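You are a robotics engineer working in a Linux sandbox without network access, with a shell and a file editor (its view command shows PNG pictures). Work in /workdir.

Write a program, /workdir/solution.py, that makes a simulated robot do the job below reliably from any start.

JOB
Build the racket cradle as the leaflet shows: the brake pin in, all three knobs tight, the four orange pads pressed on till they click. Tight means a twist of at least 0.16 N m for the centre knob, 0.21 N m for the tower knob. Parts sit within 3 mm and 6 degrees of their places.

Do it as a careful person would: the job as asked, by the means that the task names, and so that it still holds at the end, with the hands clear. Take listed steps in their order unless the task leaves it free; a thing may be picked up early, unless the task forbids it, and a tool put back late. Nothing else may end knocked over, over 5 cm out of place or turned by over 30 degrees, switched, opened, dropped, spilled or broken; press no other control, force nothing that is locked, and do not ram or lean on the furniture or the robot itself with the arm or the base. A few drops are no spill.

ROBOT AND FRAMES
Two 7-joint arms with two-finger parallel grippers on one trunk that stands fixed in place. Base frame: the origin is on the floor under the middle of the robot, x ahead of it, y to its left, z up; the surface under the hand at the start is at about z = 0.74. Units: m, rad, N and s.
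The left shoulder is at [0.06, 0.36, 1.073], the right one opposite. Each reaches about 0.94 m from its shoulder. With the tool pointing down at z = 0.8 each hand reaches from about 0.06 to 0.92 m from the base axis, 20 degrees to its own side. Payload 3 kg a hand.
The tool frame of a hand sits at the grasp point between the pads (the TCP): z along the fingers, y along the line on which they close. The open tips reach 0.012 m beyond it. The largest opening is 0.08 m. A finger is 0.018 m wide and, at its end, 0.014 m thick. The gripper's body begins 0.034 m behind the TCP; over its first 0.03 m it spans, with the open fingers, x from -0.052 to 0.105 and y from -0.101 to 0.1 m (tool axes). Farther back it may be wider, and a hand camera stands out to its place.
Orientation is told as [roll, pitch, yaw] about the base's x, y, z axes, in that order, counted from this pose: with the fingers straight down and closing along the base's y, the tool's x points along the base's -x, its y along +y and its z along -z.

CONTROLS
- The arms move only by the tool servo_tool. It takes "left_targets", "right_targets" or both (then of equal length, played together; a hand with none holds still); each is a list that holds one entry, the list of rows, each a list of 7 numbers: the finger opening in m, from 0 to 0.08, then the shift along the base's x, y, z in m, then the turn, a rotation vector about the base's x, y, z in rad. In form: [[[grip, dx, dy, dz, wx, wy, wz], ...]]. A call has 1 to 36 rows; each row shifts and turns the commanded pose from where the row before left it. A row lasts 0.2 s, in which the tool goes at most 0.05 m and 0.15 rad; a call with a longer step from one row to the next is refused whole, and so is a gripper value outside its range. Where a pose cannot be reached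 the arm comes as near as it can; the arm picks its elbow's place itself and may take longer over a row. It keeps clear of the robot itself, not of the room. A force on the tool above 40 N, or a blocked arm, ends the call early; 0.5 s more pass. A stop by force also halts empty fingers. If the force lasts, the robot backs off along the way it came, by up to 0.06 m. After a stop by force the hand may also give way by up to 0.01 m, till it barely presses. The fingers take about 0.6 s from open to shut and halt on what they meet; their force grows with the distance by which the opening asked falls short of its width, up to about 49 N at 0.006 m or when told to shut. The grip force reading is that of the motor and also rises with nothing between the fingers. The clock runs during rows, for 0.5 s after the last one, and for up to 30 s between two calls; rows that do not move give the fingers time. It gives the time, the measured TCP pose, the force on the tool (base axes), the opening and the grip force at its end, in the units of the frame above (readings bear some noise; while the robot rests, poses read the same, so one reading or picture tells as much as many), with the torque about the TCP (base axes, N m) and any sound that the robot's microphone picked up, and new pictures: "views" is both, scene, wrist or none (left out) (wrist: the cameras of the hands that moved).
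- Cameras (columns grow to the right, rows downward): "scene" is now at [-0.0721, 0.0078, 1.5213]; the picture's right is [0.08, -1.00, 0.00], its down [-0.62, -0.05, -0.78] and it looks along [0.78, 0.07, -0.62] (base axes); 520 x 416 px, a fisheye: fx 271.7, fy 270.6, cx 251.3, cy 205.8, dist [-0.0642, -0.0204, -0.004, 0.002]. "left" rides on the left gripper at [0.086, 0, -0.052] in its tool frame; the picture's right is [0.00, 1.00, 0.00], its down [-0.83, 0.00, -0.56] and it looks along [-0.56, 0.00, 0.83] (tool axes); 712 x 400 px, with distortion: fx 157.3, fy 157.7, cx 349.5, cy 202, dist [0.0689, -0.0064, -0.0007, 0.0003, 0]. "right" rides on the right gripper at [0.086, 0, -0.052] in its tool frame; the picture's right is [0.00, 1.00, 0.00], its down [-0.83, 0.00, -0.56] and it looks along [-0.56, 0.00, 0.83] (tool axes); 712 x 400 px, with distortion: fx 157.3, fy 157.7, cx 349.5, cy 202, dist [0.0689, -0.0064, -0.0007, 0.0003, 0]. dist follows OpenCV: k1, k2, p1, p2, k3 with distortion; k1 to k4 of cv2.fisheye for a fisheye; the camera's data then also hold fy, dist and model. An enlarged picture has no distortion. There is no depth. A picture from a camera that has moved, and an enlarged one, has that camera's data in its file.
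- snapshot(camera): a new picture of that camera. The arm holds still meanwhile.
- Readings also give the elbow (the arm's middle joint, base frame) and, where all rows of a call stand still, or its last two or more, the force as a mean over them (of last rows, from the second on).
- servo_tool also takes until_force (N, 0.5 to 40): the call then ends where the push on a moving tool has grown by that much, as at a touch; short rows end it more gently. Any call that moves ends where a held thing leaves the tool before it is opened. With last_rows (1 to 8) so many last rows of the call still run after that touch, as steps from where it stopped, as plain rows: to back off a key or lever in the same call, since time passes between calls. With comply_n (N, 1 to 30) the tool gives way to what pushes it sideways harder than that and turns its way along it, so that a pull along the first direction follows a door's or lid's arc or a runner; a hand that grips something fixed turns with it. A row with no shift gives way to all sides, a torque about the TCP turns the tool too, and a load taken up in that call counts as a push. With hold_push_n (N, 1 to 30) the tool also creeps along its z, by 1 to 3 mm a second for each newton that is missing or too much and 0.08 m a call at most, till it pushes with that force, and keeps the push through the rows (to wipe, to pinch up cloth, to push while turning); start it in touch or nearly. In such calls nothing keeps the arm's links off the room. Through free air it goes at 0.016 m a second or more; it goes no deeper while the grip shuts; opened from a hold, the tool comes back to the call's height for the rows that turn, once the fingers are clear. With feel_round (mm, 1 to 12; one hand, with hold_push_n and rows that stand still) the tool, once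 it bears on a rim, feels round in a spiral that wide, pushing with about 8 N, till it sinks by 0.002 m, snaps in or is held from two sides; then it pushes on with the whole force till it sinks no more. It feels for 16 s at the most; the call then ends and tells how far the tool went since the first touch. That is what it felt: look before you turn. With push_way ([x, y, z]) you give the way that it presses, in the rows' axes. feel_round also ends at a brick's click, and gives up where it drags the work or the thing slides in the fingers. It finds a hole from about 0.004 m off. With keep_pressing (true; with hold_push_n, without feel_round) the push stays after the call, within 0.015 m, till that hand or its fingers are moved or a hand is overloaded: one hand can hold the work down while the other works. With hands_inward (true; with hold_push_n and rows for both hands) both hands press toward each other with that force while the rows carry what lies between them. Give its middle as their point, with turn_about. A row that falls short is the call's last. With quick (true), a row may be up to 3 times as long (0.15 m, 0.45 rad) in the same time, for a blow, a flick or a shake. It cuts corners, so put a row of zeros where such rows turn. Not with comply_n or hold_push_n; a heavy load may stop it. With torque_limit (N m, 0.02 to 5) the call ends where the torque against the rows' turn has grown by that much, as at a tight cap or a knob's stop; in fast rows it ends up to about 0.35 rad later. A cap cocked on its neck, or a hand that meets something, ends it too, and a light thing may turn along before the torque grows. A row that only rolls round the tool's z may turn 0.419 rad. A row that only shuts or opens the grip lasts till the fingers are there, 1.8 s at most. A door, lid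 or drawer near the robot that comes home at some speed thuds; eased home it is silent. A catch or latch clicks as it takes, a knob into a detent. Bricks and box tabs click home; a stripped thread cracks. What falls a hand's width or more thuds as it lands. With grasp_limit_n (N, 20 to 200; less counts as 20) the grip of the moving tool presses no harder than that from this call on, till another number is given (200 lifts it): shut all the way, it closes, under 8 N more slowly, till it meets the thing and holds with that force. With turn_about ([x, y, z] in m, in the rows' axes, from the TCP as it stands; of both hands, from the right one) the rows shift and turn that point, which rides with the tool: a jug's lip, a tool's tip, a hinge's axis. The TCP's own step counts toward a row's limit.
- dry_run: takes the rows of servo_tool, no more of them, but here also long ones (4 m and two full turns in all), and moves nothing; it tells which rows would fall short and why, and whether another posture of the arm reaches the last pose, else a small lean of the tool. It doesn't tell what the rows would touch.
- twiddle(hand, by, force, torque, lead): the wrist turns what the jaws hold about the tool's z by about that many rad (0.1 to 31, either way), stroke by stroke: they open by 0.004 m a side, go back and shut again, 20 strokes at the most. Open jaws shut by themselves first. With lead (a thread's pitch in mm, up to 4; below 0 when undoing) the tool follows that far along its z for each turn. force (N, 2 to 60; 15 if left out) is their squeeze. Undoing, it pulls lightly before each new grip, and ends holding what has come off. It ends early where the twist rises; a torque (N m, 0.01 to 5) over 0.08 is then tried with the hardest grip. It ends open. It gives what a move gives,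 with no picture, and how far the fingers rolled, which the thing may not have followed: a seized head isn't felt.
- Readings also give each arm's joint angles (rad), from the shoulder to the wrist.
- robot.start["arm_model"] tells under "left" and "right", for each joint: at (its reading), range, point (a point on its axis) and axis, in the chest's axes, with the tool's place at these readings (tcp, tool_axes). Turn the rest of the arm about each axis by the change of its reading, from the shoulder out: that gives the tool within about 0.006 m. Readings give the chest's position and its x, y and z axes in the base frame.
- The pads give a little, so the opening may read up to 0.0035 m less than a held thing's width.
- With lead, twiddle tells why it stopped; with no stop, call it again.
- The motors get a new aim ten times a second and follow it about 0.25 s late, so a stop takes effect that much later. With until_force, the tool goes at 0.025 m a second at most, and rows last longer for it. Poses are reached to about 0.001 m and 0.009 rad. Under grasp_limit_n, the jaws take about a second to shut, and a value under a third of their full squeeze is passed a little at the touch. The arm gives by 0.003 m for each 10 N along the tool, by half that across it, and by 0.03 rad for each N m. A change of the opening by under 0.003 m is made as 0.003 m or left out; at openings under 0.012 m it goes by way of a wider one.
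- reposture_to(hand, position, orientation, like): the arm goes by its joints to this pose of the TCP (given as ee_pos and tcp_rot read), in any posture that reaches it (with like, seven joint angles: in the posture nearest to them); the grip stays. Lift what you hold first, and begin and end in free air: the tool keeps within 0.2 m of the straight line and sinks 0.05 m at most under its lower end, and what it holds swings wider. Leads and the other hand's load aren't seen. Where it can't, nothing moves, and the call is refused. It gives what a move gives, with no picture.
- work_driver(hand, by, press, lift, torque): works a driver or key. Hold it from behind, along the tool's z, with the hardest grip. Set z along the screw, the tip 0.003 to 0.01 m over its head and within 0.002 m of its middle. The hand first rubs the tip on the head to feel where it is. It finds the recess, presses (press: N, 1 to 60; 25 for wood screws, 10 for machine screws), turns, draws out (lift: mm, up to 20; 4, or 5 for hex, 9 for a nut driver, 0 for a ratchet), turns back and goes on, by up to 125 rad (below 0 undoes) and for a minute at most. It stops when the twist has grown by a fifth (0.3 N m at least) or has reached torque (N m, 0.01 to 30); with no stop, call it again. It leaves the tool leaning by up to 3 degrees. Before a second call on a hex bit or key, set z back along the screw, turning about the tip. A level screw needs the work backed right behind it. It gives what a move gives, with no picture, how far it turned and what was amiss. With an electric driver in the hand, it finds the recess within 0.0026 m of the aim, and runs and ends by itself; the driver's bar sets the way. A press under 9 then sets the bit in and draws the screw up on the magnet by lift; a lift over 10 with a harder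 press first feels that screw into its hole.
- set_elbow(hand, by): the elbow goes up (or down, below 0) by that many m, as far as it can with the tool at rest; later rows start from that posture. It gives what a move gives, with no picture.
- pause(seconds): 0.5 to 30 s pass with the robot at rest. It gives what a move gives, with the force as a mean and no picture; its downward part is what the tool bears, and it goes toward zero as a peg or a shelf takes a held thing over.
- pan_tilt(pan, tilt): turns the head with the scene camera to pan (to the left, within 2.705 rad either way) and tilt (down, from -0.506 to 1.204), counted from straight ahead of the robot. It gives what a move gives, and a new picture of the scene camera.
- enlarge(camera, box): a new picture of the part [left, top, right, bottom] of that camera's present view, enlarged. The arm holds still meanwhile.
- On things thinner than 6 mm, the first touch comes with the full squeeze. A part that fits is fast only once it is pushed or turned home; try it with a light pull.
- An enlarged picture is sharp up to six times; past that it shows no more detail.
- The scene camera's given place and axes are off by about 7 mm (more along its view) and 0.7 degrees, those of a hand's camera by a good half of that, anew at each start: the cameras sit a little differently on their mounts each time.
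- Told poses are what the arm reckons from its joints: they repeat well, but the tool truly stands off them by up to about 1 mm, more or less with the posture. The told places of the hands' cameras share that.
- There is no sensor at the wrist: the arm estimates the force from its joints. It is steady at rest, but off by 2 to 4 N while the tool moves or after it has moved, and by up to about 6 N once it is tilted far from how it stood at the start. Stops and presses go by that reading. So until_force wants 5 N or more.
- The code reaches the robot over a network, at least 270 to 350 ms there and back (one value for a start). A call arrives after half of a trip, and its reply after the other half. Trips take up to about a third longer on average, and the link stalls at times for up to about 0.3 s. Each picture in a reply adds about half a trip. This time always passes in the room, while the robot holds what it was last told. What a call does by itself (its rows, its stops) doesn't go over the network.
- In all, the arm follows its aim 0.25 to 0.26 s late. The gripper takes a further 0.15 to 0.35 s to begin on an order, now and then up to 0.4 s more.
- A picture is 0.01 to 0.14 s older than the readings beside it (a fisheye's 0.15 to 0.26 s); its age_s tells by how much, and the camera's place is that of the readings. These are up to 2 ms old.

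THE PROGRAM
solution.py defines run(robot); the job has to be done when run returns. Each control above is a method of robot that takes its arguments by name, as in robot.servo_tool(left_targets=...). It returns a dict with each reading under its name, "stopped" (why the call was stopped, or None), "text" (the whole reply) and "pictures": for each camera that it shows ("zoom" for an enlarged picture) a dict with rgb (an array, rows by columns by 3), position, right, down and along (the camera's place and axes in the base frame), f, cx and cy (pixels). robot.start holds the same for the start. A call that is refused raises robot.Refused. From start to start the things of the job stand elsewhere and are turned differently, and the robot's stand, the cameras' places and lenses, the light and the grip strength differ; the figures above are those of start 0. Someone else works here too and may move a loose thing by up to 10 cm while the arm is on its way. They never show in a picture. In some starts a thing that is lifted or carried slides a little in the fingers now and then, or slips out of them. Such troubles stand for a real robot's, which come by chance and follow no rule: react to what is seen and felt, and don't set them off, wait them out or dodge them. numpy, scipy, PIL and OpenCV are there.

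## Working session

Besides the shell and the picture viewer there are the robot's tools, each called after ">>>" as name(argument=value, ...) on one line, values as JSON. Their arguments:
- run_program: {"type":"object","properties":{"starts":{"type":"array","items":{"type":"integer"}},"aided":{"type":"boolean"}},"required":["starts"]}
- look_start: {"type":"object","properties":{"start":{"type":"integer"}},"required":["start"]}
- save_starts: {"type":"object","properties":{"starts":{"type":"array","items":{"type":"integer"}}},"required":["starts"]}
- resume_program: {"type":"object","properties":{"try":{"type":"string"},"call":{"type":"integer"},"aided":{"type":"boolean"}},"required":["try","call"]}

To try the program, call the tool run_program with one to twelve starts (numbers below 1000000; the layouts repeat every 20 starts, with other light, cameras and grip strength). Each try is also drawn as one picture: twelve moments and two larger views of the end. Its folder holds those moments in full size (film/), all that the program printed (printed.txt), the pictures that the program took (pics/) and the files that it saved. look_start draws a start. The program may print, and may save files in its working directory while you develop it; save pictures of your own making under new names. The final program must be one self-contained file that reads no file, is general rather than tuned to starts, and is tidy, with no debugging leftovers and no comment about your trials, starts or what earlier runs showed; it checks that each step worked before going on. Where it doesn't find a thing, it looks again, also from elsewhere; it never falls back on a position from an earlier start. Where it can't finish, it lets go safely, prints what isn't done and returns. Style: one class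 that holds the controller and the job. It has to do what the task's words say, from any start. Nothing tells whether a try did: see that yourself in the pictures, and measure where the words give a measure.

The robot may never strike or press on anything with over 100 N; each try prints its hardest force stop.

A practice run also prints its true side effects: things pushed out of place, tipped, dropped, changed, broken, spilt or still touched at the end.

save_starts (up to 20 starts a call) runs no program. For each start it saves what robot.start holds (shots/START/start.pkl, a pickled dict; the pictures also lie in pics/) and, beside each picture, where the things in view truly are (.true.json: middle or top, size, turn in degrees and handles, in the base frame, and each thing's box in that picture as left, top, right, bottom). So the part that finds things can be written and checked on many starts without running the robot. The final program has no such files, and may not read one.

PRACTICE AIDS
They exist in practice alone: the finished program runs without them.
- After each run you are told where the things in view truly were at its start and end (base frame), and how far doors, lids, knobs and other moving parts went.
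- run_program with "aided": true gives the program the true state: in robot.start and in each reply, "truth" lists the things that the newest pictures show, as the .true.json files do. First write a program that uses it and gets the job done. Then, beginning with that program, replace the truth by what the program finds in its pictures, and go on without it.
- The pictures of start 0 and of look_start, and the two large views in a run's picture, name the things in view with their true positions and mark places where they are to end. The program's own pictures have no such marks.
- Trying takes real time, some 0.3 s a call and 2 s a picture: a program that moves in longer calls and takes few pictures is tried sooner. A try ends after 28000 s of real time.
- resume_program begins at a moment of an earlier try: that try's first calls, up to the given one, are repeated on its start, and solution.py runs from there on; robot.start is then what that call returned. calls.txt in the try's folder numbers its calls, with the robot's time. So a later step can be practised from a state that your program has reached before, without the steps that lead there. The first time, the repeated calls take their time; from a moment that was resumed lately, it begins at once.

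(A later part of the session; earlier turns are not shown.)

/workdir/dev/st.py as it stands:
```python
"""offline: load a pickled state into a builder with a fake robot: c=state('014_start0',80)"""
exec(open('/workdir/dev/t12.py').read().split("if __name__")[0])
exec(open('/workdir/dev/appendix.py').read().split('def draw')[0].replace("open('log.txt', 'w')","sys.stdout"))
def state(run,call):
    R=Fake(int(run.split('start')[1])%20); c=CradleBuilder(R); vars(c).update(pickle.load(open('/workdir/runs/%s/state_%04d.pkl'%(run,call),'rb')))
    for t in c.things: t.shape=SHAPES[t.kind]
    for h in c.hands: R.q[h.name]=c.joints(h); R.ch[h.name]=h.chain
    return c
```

>>> run_program(starts=[60,61,62,63,64,65,66,67,73,77,78,79], aided=true)

```text
start 60: the program ran to its end; ended at 1995 s after 835 calls; force stops 0; side effects: none; picture: runs/034_start60/film.png
truly, at the start (base frame, m): cradle base middle [0.436, 0.152, 0.78], turned 160.0 degrees; thrust ring middle [0.53, -0.251, 0.752], turned -79.0 degrees; turntable bar middle [0.664, 0.1, 0.79], turned -96.0 degrees; brake pin middle [0.364, -0.248, 0.757], turned -17.0 degrees; tower block middle [0.382, -0.336, 0.773], turned 118.0 degrees; shoulder arm middle [0.57, 0.423, 0.776], turned 2.0 degrees; head support middle [0.353, 0.478, 0.775], turned 69.0 degrees; tower block middle [0.468, -0.322, 0.773], turned 57.0 degrees; shoulder arm middle [0.455, 0.419, 0.776], turned 2.0 degrees; head support middle [0.36, 0.365, 0.775], turned -88.0 degrees; centre knob middle [0.602, -0.19, 0.757], turned 90.0 degrees; tower knob middle [0.455, -0.205, 0.757], turned 90.0 degrees; shoulder pad middle [0.482, -0.12, 0.752], turned -9.0 degrees; shoulder pad middle [0.531, -0.182, 0.761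], turned -109.0 degrees; tower knob middle [0.357, -0.187, 0.757], turned 65.0 degrees; shoulder pad middle [0.538, -0.33, 0.761], turned 127.0 degrees
truly, at the end (base frame, m): cradle base middle [0.436, 0.152, 0.78], turned 160.0 degrees; thrust ring middle [0.436, 0.152, 0.784], turned -71.0 degrees; turntable bar middle [0.436, 0.152, 0.839], turned -19.0 degrees; brake pin middle [0.384, 0.17, 0.792], turned 170.0 degrees; tower block middle [0.577, 0.103, 0.826], turned 160.0 degrees; shoulder arm middle [0.559, 0.11, 0.879], turned -19.0 degrees; head support middle [0.568, 0.106, 0.888], turned -20.0 degrees; tower block middle [0.295, 0.2, 0.826], turned -23.0 degrees; shoulder arm middle [0.314, 0.194, 0.879], turned 159.0 degrees; head support middle [0.305, 0.198, 0.888], turned 161.0 degrees; centre knob middle [0.436, 0.152, 0.81], turned 114.0 degrees; tower knob middle [0.285, 0.205, 0.882], turned 82.0 degrees; shoulder pad middle [0.554, 0.204, 0.905], turned 91.0 degrees; shoulder pad middle [0.379, 0.263, 0.906], turned -81.0 degrees; tower knob middle [0.587, 0.1, 0.882], turned 48.0 degrees; shoulder pad middle [0.497, 0.037, 0.905], turned 159.0 degrees
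The cradle is built.
calls 835 clock 1995 cpu 94 MB 189

start 61: the program ran to its end; ended at 1956 s after 798 calls; force stops 1, the hardest at 40 N; side effects: none; picture: runs/034_start61/film.png
truly, at the start (base frame, m): cradle base middle [0.577, 0.127, 0.78], turned 130.0 degrees; thrust ring middle [0.752, -0.205, 0.752], turned 90.0 degrees; turntable bar middle [0.775, 0.134, 0.79], turned -103.0 degrees; brake pin middle [0.537, -0.184, 0.757], turned -10.0 degrees; tower block middle [0.68, -0.149, 0.773], turned -90.0 degrees; shoulder arm middle [0.754, 0.459, 0.776], turned -1.0 degrees; head support middle [0.543, 0.518, 0.775], turned -91.0 degrees; tower block middle [0.596, -0.308, 0.773], turned -159.0 degrees; shoulder arm middle [0.639, 0.462, 0.776], turned -1.0 degrees; head support middle [0.541, 0.413, 0.775], turned -91.0 degrees; centre knob middle [0.691, -0.286, 0.757], turned 3.0 degrees; tower knob middle [0.521, -0.248, 0.757], turned -101.0 degrees; shoulder pad middle [0.528, -0.111, 0.761], turned -97.0 degrees; shoulder pad middle [0.622, -0.201, 0.761], turned -138.0 degrees; tower knob middle [0.759, -0.309, 0.757], turned 178.0 degrees; shoulder pad middle [0.529, -0.302, 0.761], turned 27.0 degrees
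truly, at the end (base frame, m): cradle base middle [0.577, 0.126, 0.78], turned 129.0 degrees; thrust ring middle [0.577, 0.125, 0.784], turned 67.0 degrees; turntable bar middle [0.577, 0.125, 0.839], turned -51.0 degrees; brake pin middle [0.542, 0.168, 0.793], turned 97.0 degrees; tower block middle [0.483, 0.241, 0.826], turned -51.0 degrees; shoulder arm middle [0.659, 0.025, 0.879], turned -51.0 degrees; head support middle [0.488, 0.233, 0.888], turned 125.0 degrees; tower block middle [0.67, 0.01, 0.826], turned 131.0 degrees; shoulder arm middle [0.496, 0.226, 0.879], turned 129.0 degrees; head support middle [0.665, 0.017, 0.888], turned -55.0 degrees; centre knob middle [0.577, 0.126, 0.81], turned -118.0 degrees; tower knob middle [0.476, 0.249, 0.882], turned -84.0 degrees; shoulder pad middle [0.586, 0.254, 0.905], turned -61.0 degrees; shoulder pad middle [0.449, 0.144, 0.905], turned -106.0 degrees; tower knob middle [0.677, 0.001, 0.882], turned 134.0 degrees; shoulder pad middle [0.705, 0.107, 0.905], turned 59.0 degrees
The cradle is built.
calls 798 clock 1956 cpu 90 MB 187

start 62: the program ran to its end; ended at 2260 s after 851 calls; force stops 0; side effects: none; picture: runs/034_start62/film.png
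truly, at the start (base frame, m): cradle base middle [0.55, 0.13, 0.78], turned 169.0 degrees; thrust ring middle [0.693, -0.256, 0.752], turned 87.0 degrees; turntable bar middle [0.722, 0.091, 0.79], turned 93.0 degrees; brake pin middle [0.689, -0.321, 0.776], turned 87.0 degrees; tower block middle [0.486, -0.264, 0.773], turned 87.0 degrees; shoulder arm middle [0.684, 0.453, 0.776], turned 7.0 degrees; head support middle [0.467, 0.48, 0.775], turned -83.0 degrees; tower block middle [0.629, -0.355, 0.773], turned -75.0 degrees; shoulder arm middle [0.57, 0.439, 0.776], turned 7.0 degrees; head support middle [0.48, 0.376, 0.775], turned -83.0 degrees; centre knob middle [0.697, -0.191, 0.757], turned 87.0 degrees; tower knob middle [0.538, -0.236, 0.757], turned -90.0 degrees; shoulder pad middle [0.556, -0.151, 0.761], turned 92.0 degrees; shoulder pad middle [0.459, -0.195, 0.761], turned -118.0 degrees; tower knob middle [0.519, -0.344, 0.757], turned 66.0 degrees; shoulder pad middle [0.62, -0.297, 0.761], turned 111.0 degrees
truly, at the end (base frame, m): cradle base middle [0.55, 0.13, 0.78], turned 169.0 degrees; thrust ring middle [0.551, 0.13, 0.784], turned 93.0 degrees; turntable bar middle [0.551, 0.131, 0.839], turned 168.0 degrees; brake pin middle [0.496, 0.141, 0.792], turned 122.0 degrees; tower block middle [0.697, 0.1, 0.826], turned 169.0 degrees; shoulder arm middle [0.677, 0.104, 0.879], turned -10.0 degrees; head support middle [0.414, 0.158, 0.888], turned 165.0 degrees; tower block middle [0.404, 0.161, 0.826], turned -12.0 degrees; shoulder arm middle [0.424, 0.157, 0.879], turned 168.0 degrees; head support middle [0.688, 0.103, 0.888], turned -15.0 degrees; centre knob middle [0.55, 0.13, 0.81], turned -30.0 degrees; tower knob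 middle [0.394, 0.163, 0.882], turned -86.0 degrees; shoulder pad middle [0.477, 0.236, 0.905], turned 106.0 degrees; shoulder pad middle [0.44, 0.064, 0.905], turned -92.0 degrees; tower knob middle [0.707, 0.098, 0.882], turned 82.0 degrees; shoulder pad middle [0.628, 0.023, 0.905], turned 103.0 degrees
block: the left arm stopped: stopped (left hand): the arm was blocked; the commanded pose is now the measured one; trying again
The cradle is built.
calls 851 clock 2260 cpu 89 MB 189

start 63: the program ran to its end; ended at 1963 s after 803 calls; force stops 0; side effects: none; picture: runs/034_start63/film.png
truly, at the start (base frame, m): cradle base middle [0.668, 0.174, 0.78], turned -93.0 degrees; thrust ring middle [0.752, -0.205, 0.752], turned 90.0 degrees; turntable bar middle [0.808, 0.13, 0.79], turned -92.0 degrees; brake pin middle [0.517, -0.222, 0.757], turned 58.0 degrees; tower block middle [0.682, -0.14, 0.773], turned 105.0 degrees; shoulder arm middle [0.738, 0.464, 0.776], turned 6.0 degrees; head support middle [0.487, 0.569, 0.772], turned 115.0 degrees; tower block middle [0.67, -0.305, 0.773], turned 99.0 degrees; shoulder arm middle [0.624, 0.452, 0.776], turned 6.0 degrees; head support middle [0.536, 0.4, 0.775], turned 113.0 degrees; centre knob middle [0.761, -0.136, 0.757], turned -65.0 degrees; tower knob middle [0.605, -0.155, 0.757], turned 90.0 degrees; shoulder pad middle [0.548, -0.118, 0.761], turned -175.0 degrees; shoulder pad middle [0.6, -0.292, 0.761], turned -58.0 degrees; tower knob middle [0.534, -0.282, 0.757], turned -48.0 degrees; shoulder pad middle [0.637, -0.205, 0.761], turned 137.0 degrees
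truly, at the end (base frame, m): cradle base middle [0.667, 0.174, 0.78], turned -93.0 degrees; thrust ring middle [0.667, 0.174, 0.784], turned -19.0 degrees; turntable bar middle [0.668, 0.173, 0.839], turned -93.0 degrees; brake pin middle [0.664, 0.119, 0.793], turned 100.0 degrees; tower block middle [0.677, 0.322, 0.826], turned -93.0 degrees; shoulder arm middle [0.661, 0.044, 0.879], turned -94.0 degrees; head support middle [0.66, 0.034, 0.888], turned -96.0 degrees; tower block middle [0.659, 0.024, 0.826], turned 87.0 degrees; shoulder arm middle [0.675, 0.302, 0.879], turned 87.0 degrees; head support middle [0.675, 0.313, 0.888], turned 83.0 degrees; centre knob middle [0.667, 0.174, 0.81], turned 156.0 degrees; tower knob middle [0.677, 0.333, 0.882], turned 65.0 degrees; shoulder pad middle [0.761, 0.264, 0.905], turned -154.0 degrees; shoulder pad middle [0.751, 0.073, 0.905], turned -49.0 degrees; tower knob middle [0.658, 0.013, 0.882], turned -42.0 degrees; shoulder pad middle [0.586, 0.271, 0.905], turned 157.0 degrees
The cradle is built.
calls 803 clock 1963 cpu 90 MB 188

start 64: the program ran to its end; ended at 2011 s after 817 calls; force stops 0; side effects: none; picture: runs/034_start64/film.png
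truly, at the start (base frame, m): cradle base middle [0.441, 0.172, 0.78], turned -149.0 degrees; thrust ring middle [0.602, -0.255, 0.752], turned 90.0 degrees; turntable bar middle [0.656, 0.099, 0.79], turned -79.0 degrees; brake pin middle [0.569, -0.329, 0.772], turned 149.0 degrees; tower block middle [0.536, -0.237, 0.773], turned 43.0 degrees; shoulder arm middle [0.57, 0.455, 0.776], turned 1.0 degrees; head support middle [0.357, 0.503, 0.775], turned -89.0 degrees; tower block middle [0.53, -0.309, 0.773], turned -91.0 degrees; shoulder arm middle [0.455, 0.452, 0.776], turned 1.0 degrees; head support middle [0.359, 0.398, 0.775], turned -89.0 degrees; centre knob middle [0.602, -0.19, 0.757], turned 90.0 degrees; tower knob middle [0.455, -0.205, 0.757], turned 90.0 degrees; shoulder pad middle [0.57, -0.135, 0.753], turned 47.0 degrees; shoulder pad middle [0.406, -0.242, 0.761], turned -166.0 degrees; tower knob middle [0.455, -0.305, 0.757], turned 90.0 degrees; shoulder pad middle [0.383, -0.281, 0.761], turned 90.0 degrees
truly, at the end (base frame, m): cradle base middle [0.441, 0.172, 0.78], turned -149.0 degrees; thrust ring middle [0.441, 0.171, 0.784], turned 137.0 degrees; turntable bar middle [0.441, 0.171, 0.839], turned -149.0 degrees; brake pin middle [0.394, 0.143, 0.792], turned -158.0 degrees; tower block middle [0.569, 0.248, 0.826], turned 30.0 degrees; shoulder arm middle [0.552, 0.237, 0.879], turned 30.0 degrees; head support middle [0.561, 0.243, 0.888], turned 27.0 degrees; tower block middle [0.313, 0.096, 0.826], turned -150.0 degrees; shoulder arm middle [0.329, 0.105, 0.879], turned -148.0 degrees; head support middle [0.321, 0.099, 0.888], turned -152.0 degrees; centre knob middle [0.441, 0.172, 0.81], turned 106.0 degrees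; tower knob middle [0.578, 0.253, 0.882], turned 100.0 degrees; shoulder pad middle [0.312, 0.199, 0.905], turned 75.0 degrees; shoulder pad middle [0.566, 0.143, 0.906], turned -150.0 degrees; tower knob middle [0.303, 0.089, 0.882], turned 112.0 degrees; shoulder pad middle [0.478, 0.296, 0.906], turned 134.0 degrees
The cradle is built.
calls 817 clock 2010 cpu 88 MB 190

start 65: the program ran to its end; ended at 2051 s after 884 calls; force stops 0; side effects: none; picture: runs/034_start65/film.png
truly, at the start (base frame, m): cradle base middle [0.426, 0.144, 0.78], turned 128.0 degrees; thrust ring middle [0.583, -0.217, 0.752], turned -159.0 degrees; turntable bar middle [0.639, 0.141, 0.79], turned -96.0 degrees; brake pin middle [0.418, -0.158, 0.757], turned -69.0 degrees; tower block middle [0.53, -0.149, 0.773], turned -90.0 degrees; shoulder arm middle [0.61, 0.49, 0.776], turned 176.0 degrees; head support middle [0.393, 0.523, 0.775], turned -95.0 degrees; tower block middle [0.548, -0.305, 0.773], turned 32.0 degrees; shoulder arm middle [0.486, 0.568, 0.776], turned -12.0 degrees; head support middle [0.471, 0.392, 0.775], turned 60.0 degrees; centre knob middle [0.602, -0.14, 0.757], turned 90.0 degrees; tower knob middle [0.364, -0.273, 0.757], turned -29.0 degrees; shoulder pad middle [0.364, -0.115, 0.761], turned -79.0 degrees; shoulder pad middle [0.478, -0.251, 0.761], turned 0.0 degrees; tower knob middle [0.418, -0.257, 0.757], turned 0.0 degrees; shoulder pad middle [0.49, -0.207, 0.761], turned 175.0 degrees
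truly, at the end (base frame, m): cradle base middle [0.425, 0.145, 0.78], turned 128.0 degrees; thrust ring middle [0.426, 0.145, 0.784], turned -169.0 degrees; turntable bar middle [0.425, 0.146, 0.839], turned -52.0 degrees; brake pin middle [0.391, 0.189, 0.793], turned -67.0 degrees; tower block middle [0.518, 0.028, 0.826], turned -53.0 degrees; shoulder arm middle [0.346, 0.248, 0.879], turned 128.0 degrees; head support middle [0.512, 0.036, 0.888], turned -56.0 degrees; tower block middle [0.334, 0.263, 0.826], turned 126.0 degrees; shoulder arm middle [0.506, 0.044, 0.879], turned -55.0 degrees; head support middle [0.339, 0.256, 0.888], turned 124.0 degrees; centre knob middle [0.425, 0.145, 0.81], turned -44.0 degrees; tower knob middle [0.327, 0.272, 0.882], turned -80.0 degrees; shoulder pad middle [0.437, 0.275, 0.905], turned -58.0 degrees; shoulder pad middle [0.414, 0.022, 0.905], turned 19.0 degrees; tower knob middle [0.524, 0.02, 0.882], turned 6.0 degrees; shoulder pad middle [0.298, 0.167, 0.905], turned -128.0 degrees
support: the support slipped out of the fingers; trying again
pad: the pad slipped out of the fingers; trying again
pad: the pad slipped out of the fingers; trying again
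The cradle is built.
calls 884 clock 2051 cpu 103 MB 187

start 66: the program ran to its end; ended at 2081 s after 880 calls; force stops 0; side effects: none; picture: runs/034_start66/film.png
truly, at the start (base frame, m): cradle base middle [0.481, 0.207, 0.78], turned -108.0 degrees; thrust ring middle [0.581, -0.289, 0.752], turned -56.0 degrees; turntable bar middle [0.69, 0.131, 0.79], turned 78.0 degrees; brake pin middle [0.422, -0.144, 0.757], turned -78.0 degrees; tower block middle [0.581, -0.144, 0.773], turned 73.0 degrees; shoulder arm middle [0.646, 0.478, 0.776], turned -2.0 degrees; head support middle [0.375, 0.582, 0.767], turned 67.0 degrees; tower block middle [0.576, -0.212, 0.773], turned -16.0 degrees; shoulder arm middle [0.531, 0.482, 0.776], turned -2.0 degrees; head support middle [0.437, 0.498, 0.775], turned 54.0 degrees; centre knob middle [0.641, -0.143, 0.757], turned 88.0 degrees; tower knob middle [0.509, -0.198, 0.757], turned 34.0 degrees; shoulder pad middle [0.516, -0.1, 0.761], turned -146.0 degrees; shoulder pad middle [0.448, -0.191, 0.761], turned 174.0 degrees; tower knob middle [0.491, -0.254, 0.757], turned 88.0 degrees; shoulder pad middle [0.408, -0.211, 0.761], turned 0.0 degrees
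truly, at the end (base frame, m): cradle base middle [0.48, 0.207, 0.78], turned -108.0 degrees; thrust ring middle [0.479, 0.208, 0.784], turned -60.0 degrees; turntable bar middle [0.48, 0.208, 0.839], turned 71.0 degrees; brake pin middle [0.462, 0.155, 0.793], turned -96.0 degrees; tower block middle [0.528, 0.349, 0.826], turned 69.0 degrees; shoulder arm middle [0.438, 0.085, 0.879], turned -109.0 degrees; head support middle [0.525, 0.34, 0.888], turned 68.0 degrees; tower block middle [0.432, 0.067, 0.826], turned 71.0 degrees; shoulder arm middle [0.522, 0.33, 0.879], turned 70.0 degrees; head support middle [0.435, 0.076, 0.888], turned -112.0 degrees; centre knob middle [0.48, 0.207, 0.81], turned -14.0 degrees; tower knob middle [0.532, 0.359, 0.882], turned 59.0 degrees; shoulder pad middle [0.532, 0.089, 0.905], turned 179.0 degrees; shoulder pad middle [0.427, 0.327, 0.905], turned -171.0 degrees; tower knob middle [0.428, 0.057, 0.882], turned 65.0 degrees; shoulder pad middle [0.366, 0.147, 0.905], turned 11.0 degrees
support: the support slipped out of the fingers; trying again
The cradle is built.
calls 880 clock 2081 cpu 111 MB 186

start 67: the program ran to its end; ended at 42 s after 20 calls; force stops 0; side effects: none; picture: runs/034_start67/film.png
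truly, at the start (base frame, m): cradle base middle [0.565, 0.022, 0.78], turned -68.0 degrees; thrust ring middle [0.752, -0.255, 0.752], turned 90.0 degrees; turntable bar middle [0.768, 0.094, 0.79], turned 70.0 degrees; brake pin middle [0.55, -0.198, 0.757], turned -2.0 degrees; tower block middle [0.67, -0.247, 0.773], turned 162.0 degrees; shoulder arm middle [0.721, 0.432, 0.776], turned -4.0 degrees; head support middle [0.513, 0.5, 0.775], turned -94.0 degrees; tower block middle [0.704, -0.348, 0.773], turned 174.0 degrees; shoulder arm middle [0.607, 0.44, 0.776], turned -4.0 degrees; head support middle [0.507, 0.395, 0.775], turned -94.0 degrees; centre knob middle [0.752, -0.19, 0.757], turned 90.0 degrees; tower knob middle [0.77, -0.349, 0.757], turned 99.0 degrees; shoulder pad middle [0.462, -0.12, 0.752], turned 37.0 degrees; shoulder pad middle [0.512, -0.197, 0.761], turned -9.0 degrees; tower knob middle [0.596, -0.266, 0.757], turned -17.0 degrees; shoulder pad middle [0.511, -0.307, 0.761], turned -62.0 degrees
truly, at the end (base frame, m): cradle base middle [0.565, 0.022, 0.78], turned -68.0 degrees; thrust ring middle [0.752, -0.255, 0.752], turned 90.0 degrees; turntable bar middle [0.768, 0.094, 0.79], turned 70.0 degrees; brake pin middle [0.55, -0.198, 0.757], turned -2.0 degrees; tower block middle [0.67, -0.247, 0.773], turned 162.0 degrees; shoulder arm middle [0.721, 0.432, 0.776], turned -4.0 degrees; head support middle [0.513, 0.5, 0.775], turned -94.0 degrees; tower block middle [0.704, -0.348, 0.773], turned 174.0 degrees; shoulder arm middle [0.607, 0.44, 0.776], turned -4.0 degrees; head support middle [0.507, 0.395, 0.775], turned -94.0 degrees; centre knob middle [0.752, -0.19, 0.757], turned 90.0 degrees; tower knob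 middle [0.77, -0.349, 0.757], turned 99.0 degrees; shoulder pad middle [0.462, -0.12, 0.752], turned 37.0 degrees; shoulder pad middle [0.512, -0.197, 0.761], turned -9.0 degrees; tower knob middle [0.596, -0.266, 0.757], turned -17.0 degrees; shoulder pad middle [0.511, -0.307, 0.761], turned -62.0 degrees
Broke off: the left arm stopped: stopped in row 9 (left hand): the arm was blocked (forearm on something outside); the commanded pose is now the measured one.
Not done: ring, bar, pin, centre knob, block, block, arm, arm, support, support, tower knob, tower knob, pad, pad, pad, pad.
calls 20 clock 42 cpu 5 MB 142

start 73: the program ran to its end; ended at 356 s after 176 calls; force stops 0; side effects: none; picture: runs/034_start73/film.png
truly, at the start (base frame, m): cradle base middle [0.707, 0.061, 0.78], turned -108.0 degrees; thrust ring middle [0.852, -0.205, 0.752], turned 90.0 degrees; turntable bar middle [0.899, 0.112, 0.79], turned -93.0 degrees; brake pin middle [0.706, -0.202, 0.757], turned 25.0 degrees; tower block middle [0.778, -0.228, 0.773], turned -159.0 degrees; shoulder arm middle [0.873, 0.441, 0.776], turned -6.0 degrees; head support middle [0.667, 0.515, 0.775], turned -96.0 degrees; tower block middle [0.775, -0.289, 0.773], turned -168.0 degrees; shoulder arm middle [0.759, 0.452, 0.776], turned -6.0 degrees; head support middle [0.657, 0.411, 0.775], turned -96.0 degrees; centre knob middle [0.852, -0.14, 0.757], turned 90.0 degrees; tower knob middle [0.695, -0.13, 0.757], turned -137.0 degrees; shoulder pad middle [0.603, -0.191, 0.761], turned -6.0 degrees; shoulder pad middle [0.658, -0.195, 0.761], turned -121.0 degrees; tower knob middle [0.705, -0.255, 0.757], turned 90.0 degrees; shoulder pad middle [0.617, -0.257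, 0.761], turned 10.0 degrees
truly, at the end (base frame, m): cradle base middle [0.707, 0.061, 0.78], turned -108.0 degrees; thrust ring middle [0.707, 0.061, 0.784], turned 132.0 degrees; turntable bar middle [0.843, 0.111, 0.79], turned -79.0 degrees; brake pin middle [0.704, -0.203, 0.757], turned 25.0 degrees; tower block middle [0.778, -0.228, 0.773], turned -159.0 degrees; shoulder arm middle [0.873, 0.441, 0.776], turned -6.0 degrees; head support middle [0.667, 0.515, 0.775], turned -96.0 degrees; tower block middle [0.775, -0.289, 0.773], turned -168.0 degrees; shoulder arm middle [0.759, 0.452, 0.776], turned -6.0 degrees; head support middle [0.657, 0.411, 0.775], turned -96.0 degrees; centre knob middle [0.852, -0.14, 0.757], turned 90.0 degrees; tower knob middle [0.628, -0.146, 0.757], turned -135.0 degrees; shoulder pad middle [0.603, -0.191, 0.761], turned -6.0 degrees; shoulder pad middle [0.658, -0.195, 0.761], turned -121.0 degrees; tower knob middle [0.705, -0.255, 0.757], turned 90.0 degrees; shoulder pad middle [0.617, -0.257, 0.761], turned 10.0 degrees
Broke off: the base is not to be seen.
Not done: bar, pin, centre knob, block, block, arm, arm, support, support, tower knob, tower knob, pad, pad, pad, pad.
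calls 176 clock 356 cpu 41 MB 188

start 77: the program ran to its end; ended at 1951 s after 816 calls; force stops 0; side effects: none; picture: runs/034_start77/film.png
truly, at the start (base frame, m): cradle base middle [0.414, 0.001, 0.78], turned 114.0 degrees; thrust ring middle [0.552, -0.405, 0.752], turned 90.0 degrees; turntable bar middle [0.595, -0.103, 0.79], turned -94.0 degrees; brake pin middle [0.361, -0.405, 0.757], turned 136.0 degrees; tower block middle [0.48, -0.349, 0.773], turned -90.0 degrees; shoulder arm middle [0.537, 0.295, 0.776], turned 7.0 degrees; head support middle [0.343, 0.344, 0.775], turned -81.0 degrees; tower block middle [0.501, -0.508, 0.773], turned -90.0 degrees; shoulder arm middle [0.423, 0.281, 0.776], turned 7.0 degrees; head support middle [0.348, 0.195, 0.775], turned 94.0 degrees; centre knob middle [0.552, -0.34, 0.757], turned 90.0 degrees; tower knob middle [0.482, -0.437, 0.757], turned -67.0 degrees; shoulder pad middle [0.295, -0.286, 0.753], turned 74.0 degrees; shoulder pad middle [0.308, -0.414, 0.761], turned 83.0 degrees; tower knob middle [0.405, -0.455, 0.757], turned 90.0 degrees; shoulder pad middle [0.415, -0.414, 0.761], turned 86.0 degrees
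truly, at the end (base frame, m): cradle base middle [0.413, 0.001, 0.78], turned 113.0 degrees; thrust ring middle [0.414, 0.001, 0.784], turned 128.0 degrees; turntable bar middle [0.414, 0.001, 0.839], turned -67.0 degrees; brake pin middle [0.392, 0.052, 0.793], turned -25.0 degrees; tower block middle [0.356, 0.139, 0.826], turned -66.0 degrees; shoulder arm middle [0.464, -0.118, 0.879], turned -67.0 degrees; head support middle [0.469, -0.127, 0.888], turned -71.0 degrees; tower block middle [0.473, -0.135, 0.826], turned -70.0 degrees; shoulder arm middle [0.363, 0.12, 0.879], turned 113.0 degrees; head support middle [0.358, 0.13, 0.888], turned 109.0 degrees; centre knob middle [0.413, 0.001, 0.81], turned -18.0 degrees; tower knob middle [0.351, 0.149, 0.882], turned -69.0 degrees; shoulder pad middle [0.37, -0.12, 0.905], turned 80.0 degrees; shoulder pad middle [0.532, -0.051, 0.905], turned 98.0 degrees; tower knob middle [0.476, -0.146, 0.882], turned 98.0 degrees; shoulder pad middle [0.457, 0.122, 0.905], turned 137.0 degrees
pin: the right arm finds no way; trying again
The cradle is built.
calls 816 clock 1951 cpu 111 MB 171

start 78: the program ran to its end; ended at 2005 s after 844 calls; force stops 0; side effects: none; picture: runs/034_start78/film.png
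truly, at the start (base frame, m): cradle base middle [0.568, 0.168, 0.78], turned 19.0 degrees; thrust ring middle [0.752, -0.205, 0.752], turned 90.0 degrees; turntable bar middle [0.772, 0.118, 0.79], turned 85.0 degrees; brake pin middle [0.55, -0.229, 0.757], turned 103.0 degrees; tower block middle [0.692, -0.204, 0.773], turned -98.0 degrees; shoulder arm middle [0.748, 0.461, 0.776], turned 0.0 degrees; head support middle [0.536, 0.512, 0.775], turned -90.0 degrees; tower block middle [0.67, -0.308, 0.773], turned -21.0 degrees; shoulder arm middle [0.633, 0.46, 0.776], turned 0.0 degrees; head support middle [0.547, 0.39, 0.775], turned 102.0 degrees; centre knob middle [0.752, -0.14, 0.757], turned 90.0 degrees; tower knob middle [0.605, -0.155, 0.757], turned 90.0 degrees; shoulder pad middle [0.598, -0.101, 0.761], turned 176.0 degrees; shoulder pad middle [0.532, -0.273, 0.761], turned -148.0 degrees; tower knob middle [0.606, -0.264, 0.757], turned -171.0 degrees; shoulder pad middle [0.629, -0.208, 0.761], turned 158.0 degrees
truly, at the end (base frame, m): cradle base middle [0.568, 0.168, 0.78], turned 19.0 degrees; thrust ring middle [0.568, 0.169, 0.784], turned 114.0 degrees; turntable bar middle [0.567, 0.169, 0.839], turned 19.0 degrees; brake pin middle [0.62, 0.187, 0.792], turned -171.0 degrees; tower block middle [0.427, 0.119, 0.826], turned -161.0 degrees; shoulder arm middle [0.689, 0.212, 0.879], turned 19.0 degrees; head support middle [0.435, 0.122, 0.888], turned -163.0 degrees; tower block middle [0.707, 0.218, 0.826], turned 20.0 degrees; shoulder arm middle [0.445, 0.126, 0.879], turned -161.0 degrees; head support middle [0.699, 0.215, 0.888], turned 16.0 degrees; centre knob middle [0.568, 0.168, 0.81], turned 97.0 degrees; tower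 knob middle [0.718, 0.221, 0.882], turned 104.0 degrees; shoulder pad middle [0.684, 0.117, 0.906], turned -172.0 degrees; shoulder pad middle [0.507, 0.053, 0.905], turned -127.0 degrees; tower knob middle [0.416, 0.116, 0.882], turned -155.0 degrees; shoulder pad middle [0.45, 0.22, 0.905], turned -178.0 degrees
block: the block is not on its seat; trying again
The cradle is built.
calls 844 clock 2005 cpu 99 MB 186

start 79: the program ran to its end; ended at 2104 s after 915 calls; force stops 0; side effects: none; picture: runs/034_start79/film.png
truly, at the start (base frame, m): cradle base middle [0.551, 0.199, 0.78], turned 95.0 degrees; thrust ring middle [0.652, -0.155, 0.752], turned 90.0 degrees; turntable bar middle [0.717, 0.163, 0.79], turned -82.0 degrees; brake pin middle [0.475, -0.235, 0.757], turned -73.0 degrees; tower block middle [0.581, -0.145, 0.773], turned -30.0 degrees; shoulder arm middle [0.634, 0.543, 0.776], turned 5.0 degrees; head support middle [0.489, 0.616, 0.775], turned 89.0 degrees; tower block middle [0.58, -0.209, 0.773], turned -90.0 degrees; shoulder arm middle [0.515, 0.461, 0.776], turned -170.0 degrees; head support middle [0.427, 0.474, 0.775], turned -85.0 degrees; centre knob middle [0.652, -0.09, 0.757], turned 90.0 degrees; tower knob middle [0.491, -0.134, 0.757], turned -85.0 degrees; shoulder pad middle [0.433, -0.077, 0.761], turned 90.0 degrees; shoulder pad middle [0.408, -0.128, 0.761], turned 60.0 degrees; tower knob middle [0.534, -0.225, 0.757], turned -173.0 degrees; shoulder pad middle [0.517, -0.083, 0.761], turned -22.0 degrees
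truly, at the end (base frame, m): cradle base middle [0.551, 0.199, 0.78], turned 95.0 degrees; thrust ring middle [0.551, 0.198, 0.784], turned 105.0 degrees; turntable bar middle [0.551, 0.198, 0.839], turned -84.0 degrees; brake pin middle [0.545, 0.254, 0.792], turned 104.0 degrees; tower block middle [0.536, 0.347, 0.826], turned -86.0 degrees; shoulder arm middle [0.538, 0.327, 0.879], turned 93.0 degrees; head support middle [0.537, 0.338, 0.888], turned 93.0 degrees; tower block middle [0.567, 0.051, 0.826], turned -86.0 degrees; shoulder arm middle [0.565, 0.07, 0.879], turned -87.0 degrees; head support middle [0.566, 0.059, 0.888], turned -88.0 degrees; centre knob middle [0.551, 0.199, 0.81], turned 55.0 degrees; tower knob middle [0.535, 0.358, 0.882], turned -104.0 degrees; shoulder pad middle [0.452, 0.287, 0.905], turned 119.0 degrees; shoulder pad middle [0.651, 0.109, 0.906], turned 85.0 degrees; tower knob middle [0.567, 0.039, 0.882], turned -174.0 degrees; shoulder pad middle [0.627, 0.297, 0.905], turned 5.0 degrees
pad: the pad has moved; trying again
The cradle is built.
calls 915 clock 2103 cpu 111 MB 191
```

```bash
cd /workdir; ls; ls runs | tail -30; wc -l src/*.py; cat dev/t31.py
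```

```text
build.py
dev
pics
runs
shots
solution.py
src
src_v023
src_v025
src_v027
src_v029
src_v033
start0
029_start33
029_start35
029_start37
030_start26
031_start26
032_start26
033_start20
033_start23
033_start24
033_start35
033_start47
033_start48
033_start49
033_start50
033_start51
033_start52
033_start54
033_start56
034_start60
034_start61
034_start62
034_start63
034_start64
034_start65
034_start66
034_start67
034_start73
034_start77
034_start78
034_start79
   183 src/a_geometry.py
   128 src/b_models.py
   188 src/c_edges.py
   353 src/d_finding.py
   262 src/e_reach.py
  1154 src/f_job.py
  2268 total
exec(open('/workdir/dev/st.py').read())
import re
def posture(ch,pos,yaw,sl,q3):
    best=None
    for sgn in (1,-1):
        T=frame(pos,tool_axes(np.radians(yaw),sgn*np.radians(sl))); p=elbow_up(ch,T,0.0)
        if not p: continue
        q=p.joints.copy()
        for k in np.linspace(0,q3,6)[1:]:
            q[2]=k; p=solve(ch,q,T,-1,np.arange(7)!=2)
            if not p: break
            q=p.joints.copy()
        if p: yield p
rows=[]
for d in sorted(glob.glob('/workdir/runs/0[23]*_start*')):
    try: L=open(d+'/log.txt').read(); f=sorted(glob.glob(d+'/state_*.pkl'))[0]; st=pickle.load(open(f,'rb'))
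    except Exception: continue
    ch=st['left'].chain; b=st['bounds']; lamp=np.array([b[0,0],b[0,1]+1330])+LAMP
    for m in re.finditer(r'#(\d+) t\d+ \w+ l .*?\((-?[\d.]+) (-?[\d.]+) (-?[\d.]+) \| yaw (\S+) slant (\S+)\).*?q3 (\S+) ey(\S+)(.*)',L):
        n,x,y,z,yaw,sl,q3,ey=map(float,m.groups()[:8])
        if ey<385: continue
        P=list(posture(ch,(x,y,z),yaw,sl,q3))
        if not P: continue
        p=min(P,key=lambda p:abs(p.points[3,1]-ey)); e=p.points[3]
        rows.append((norm(e[:2]-lamp),d[14:],int(n),(e[:2]-lamp).round(),round(e[2]),round(e[1]-ey),p.axes[3].round(2),round(norm(link_points(p)[:,:2]-lamp).min()),'LEANT' if 'leant' in m.group(9) else ''))
rows.sort(key=lambda r:r[0])
for r in rows[:22]: print('%.0f'%r[0],*r[1:])
```

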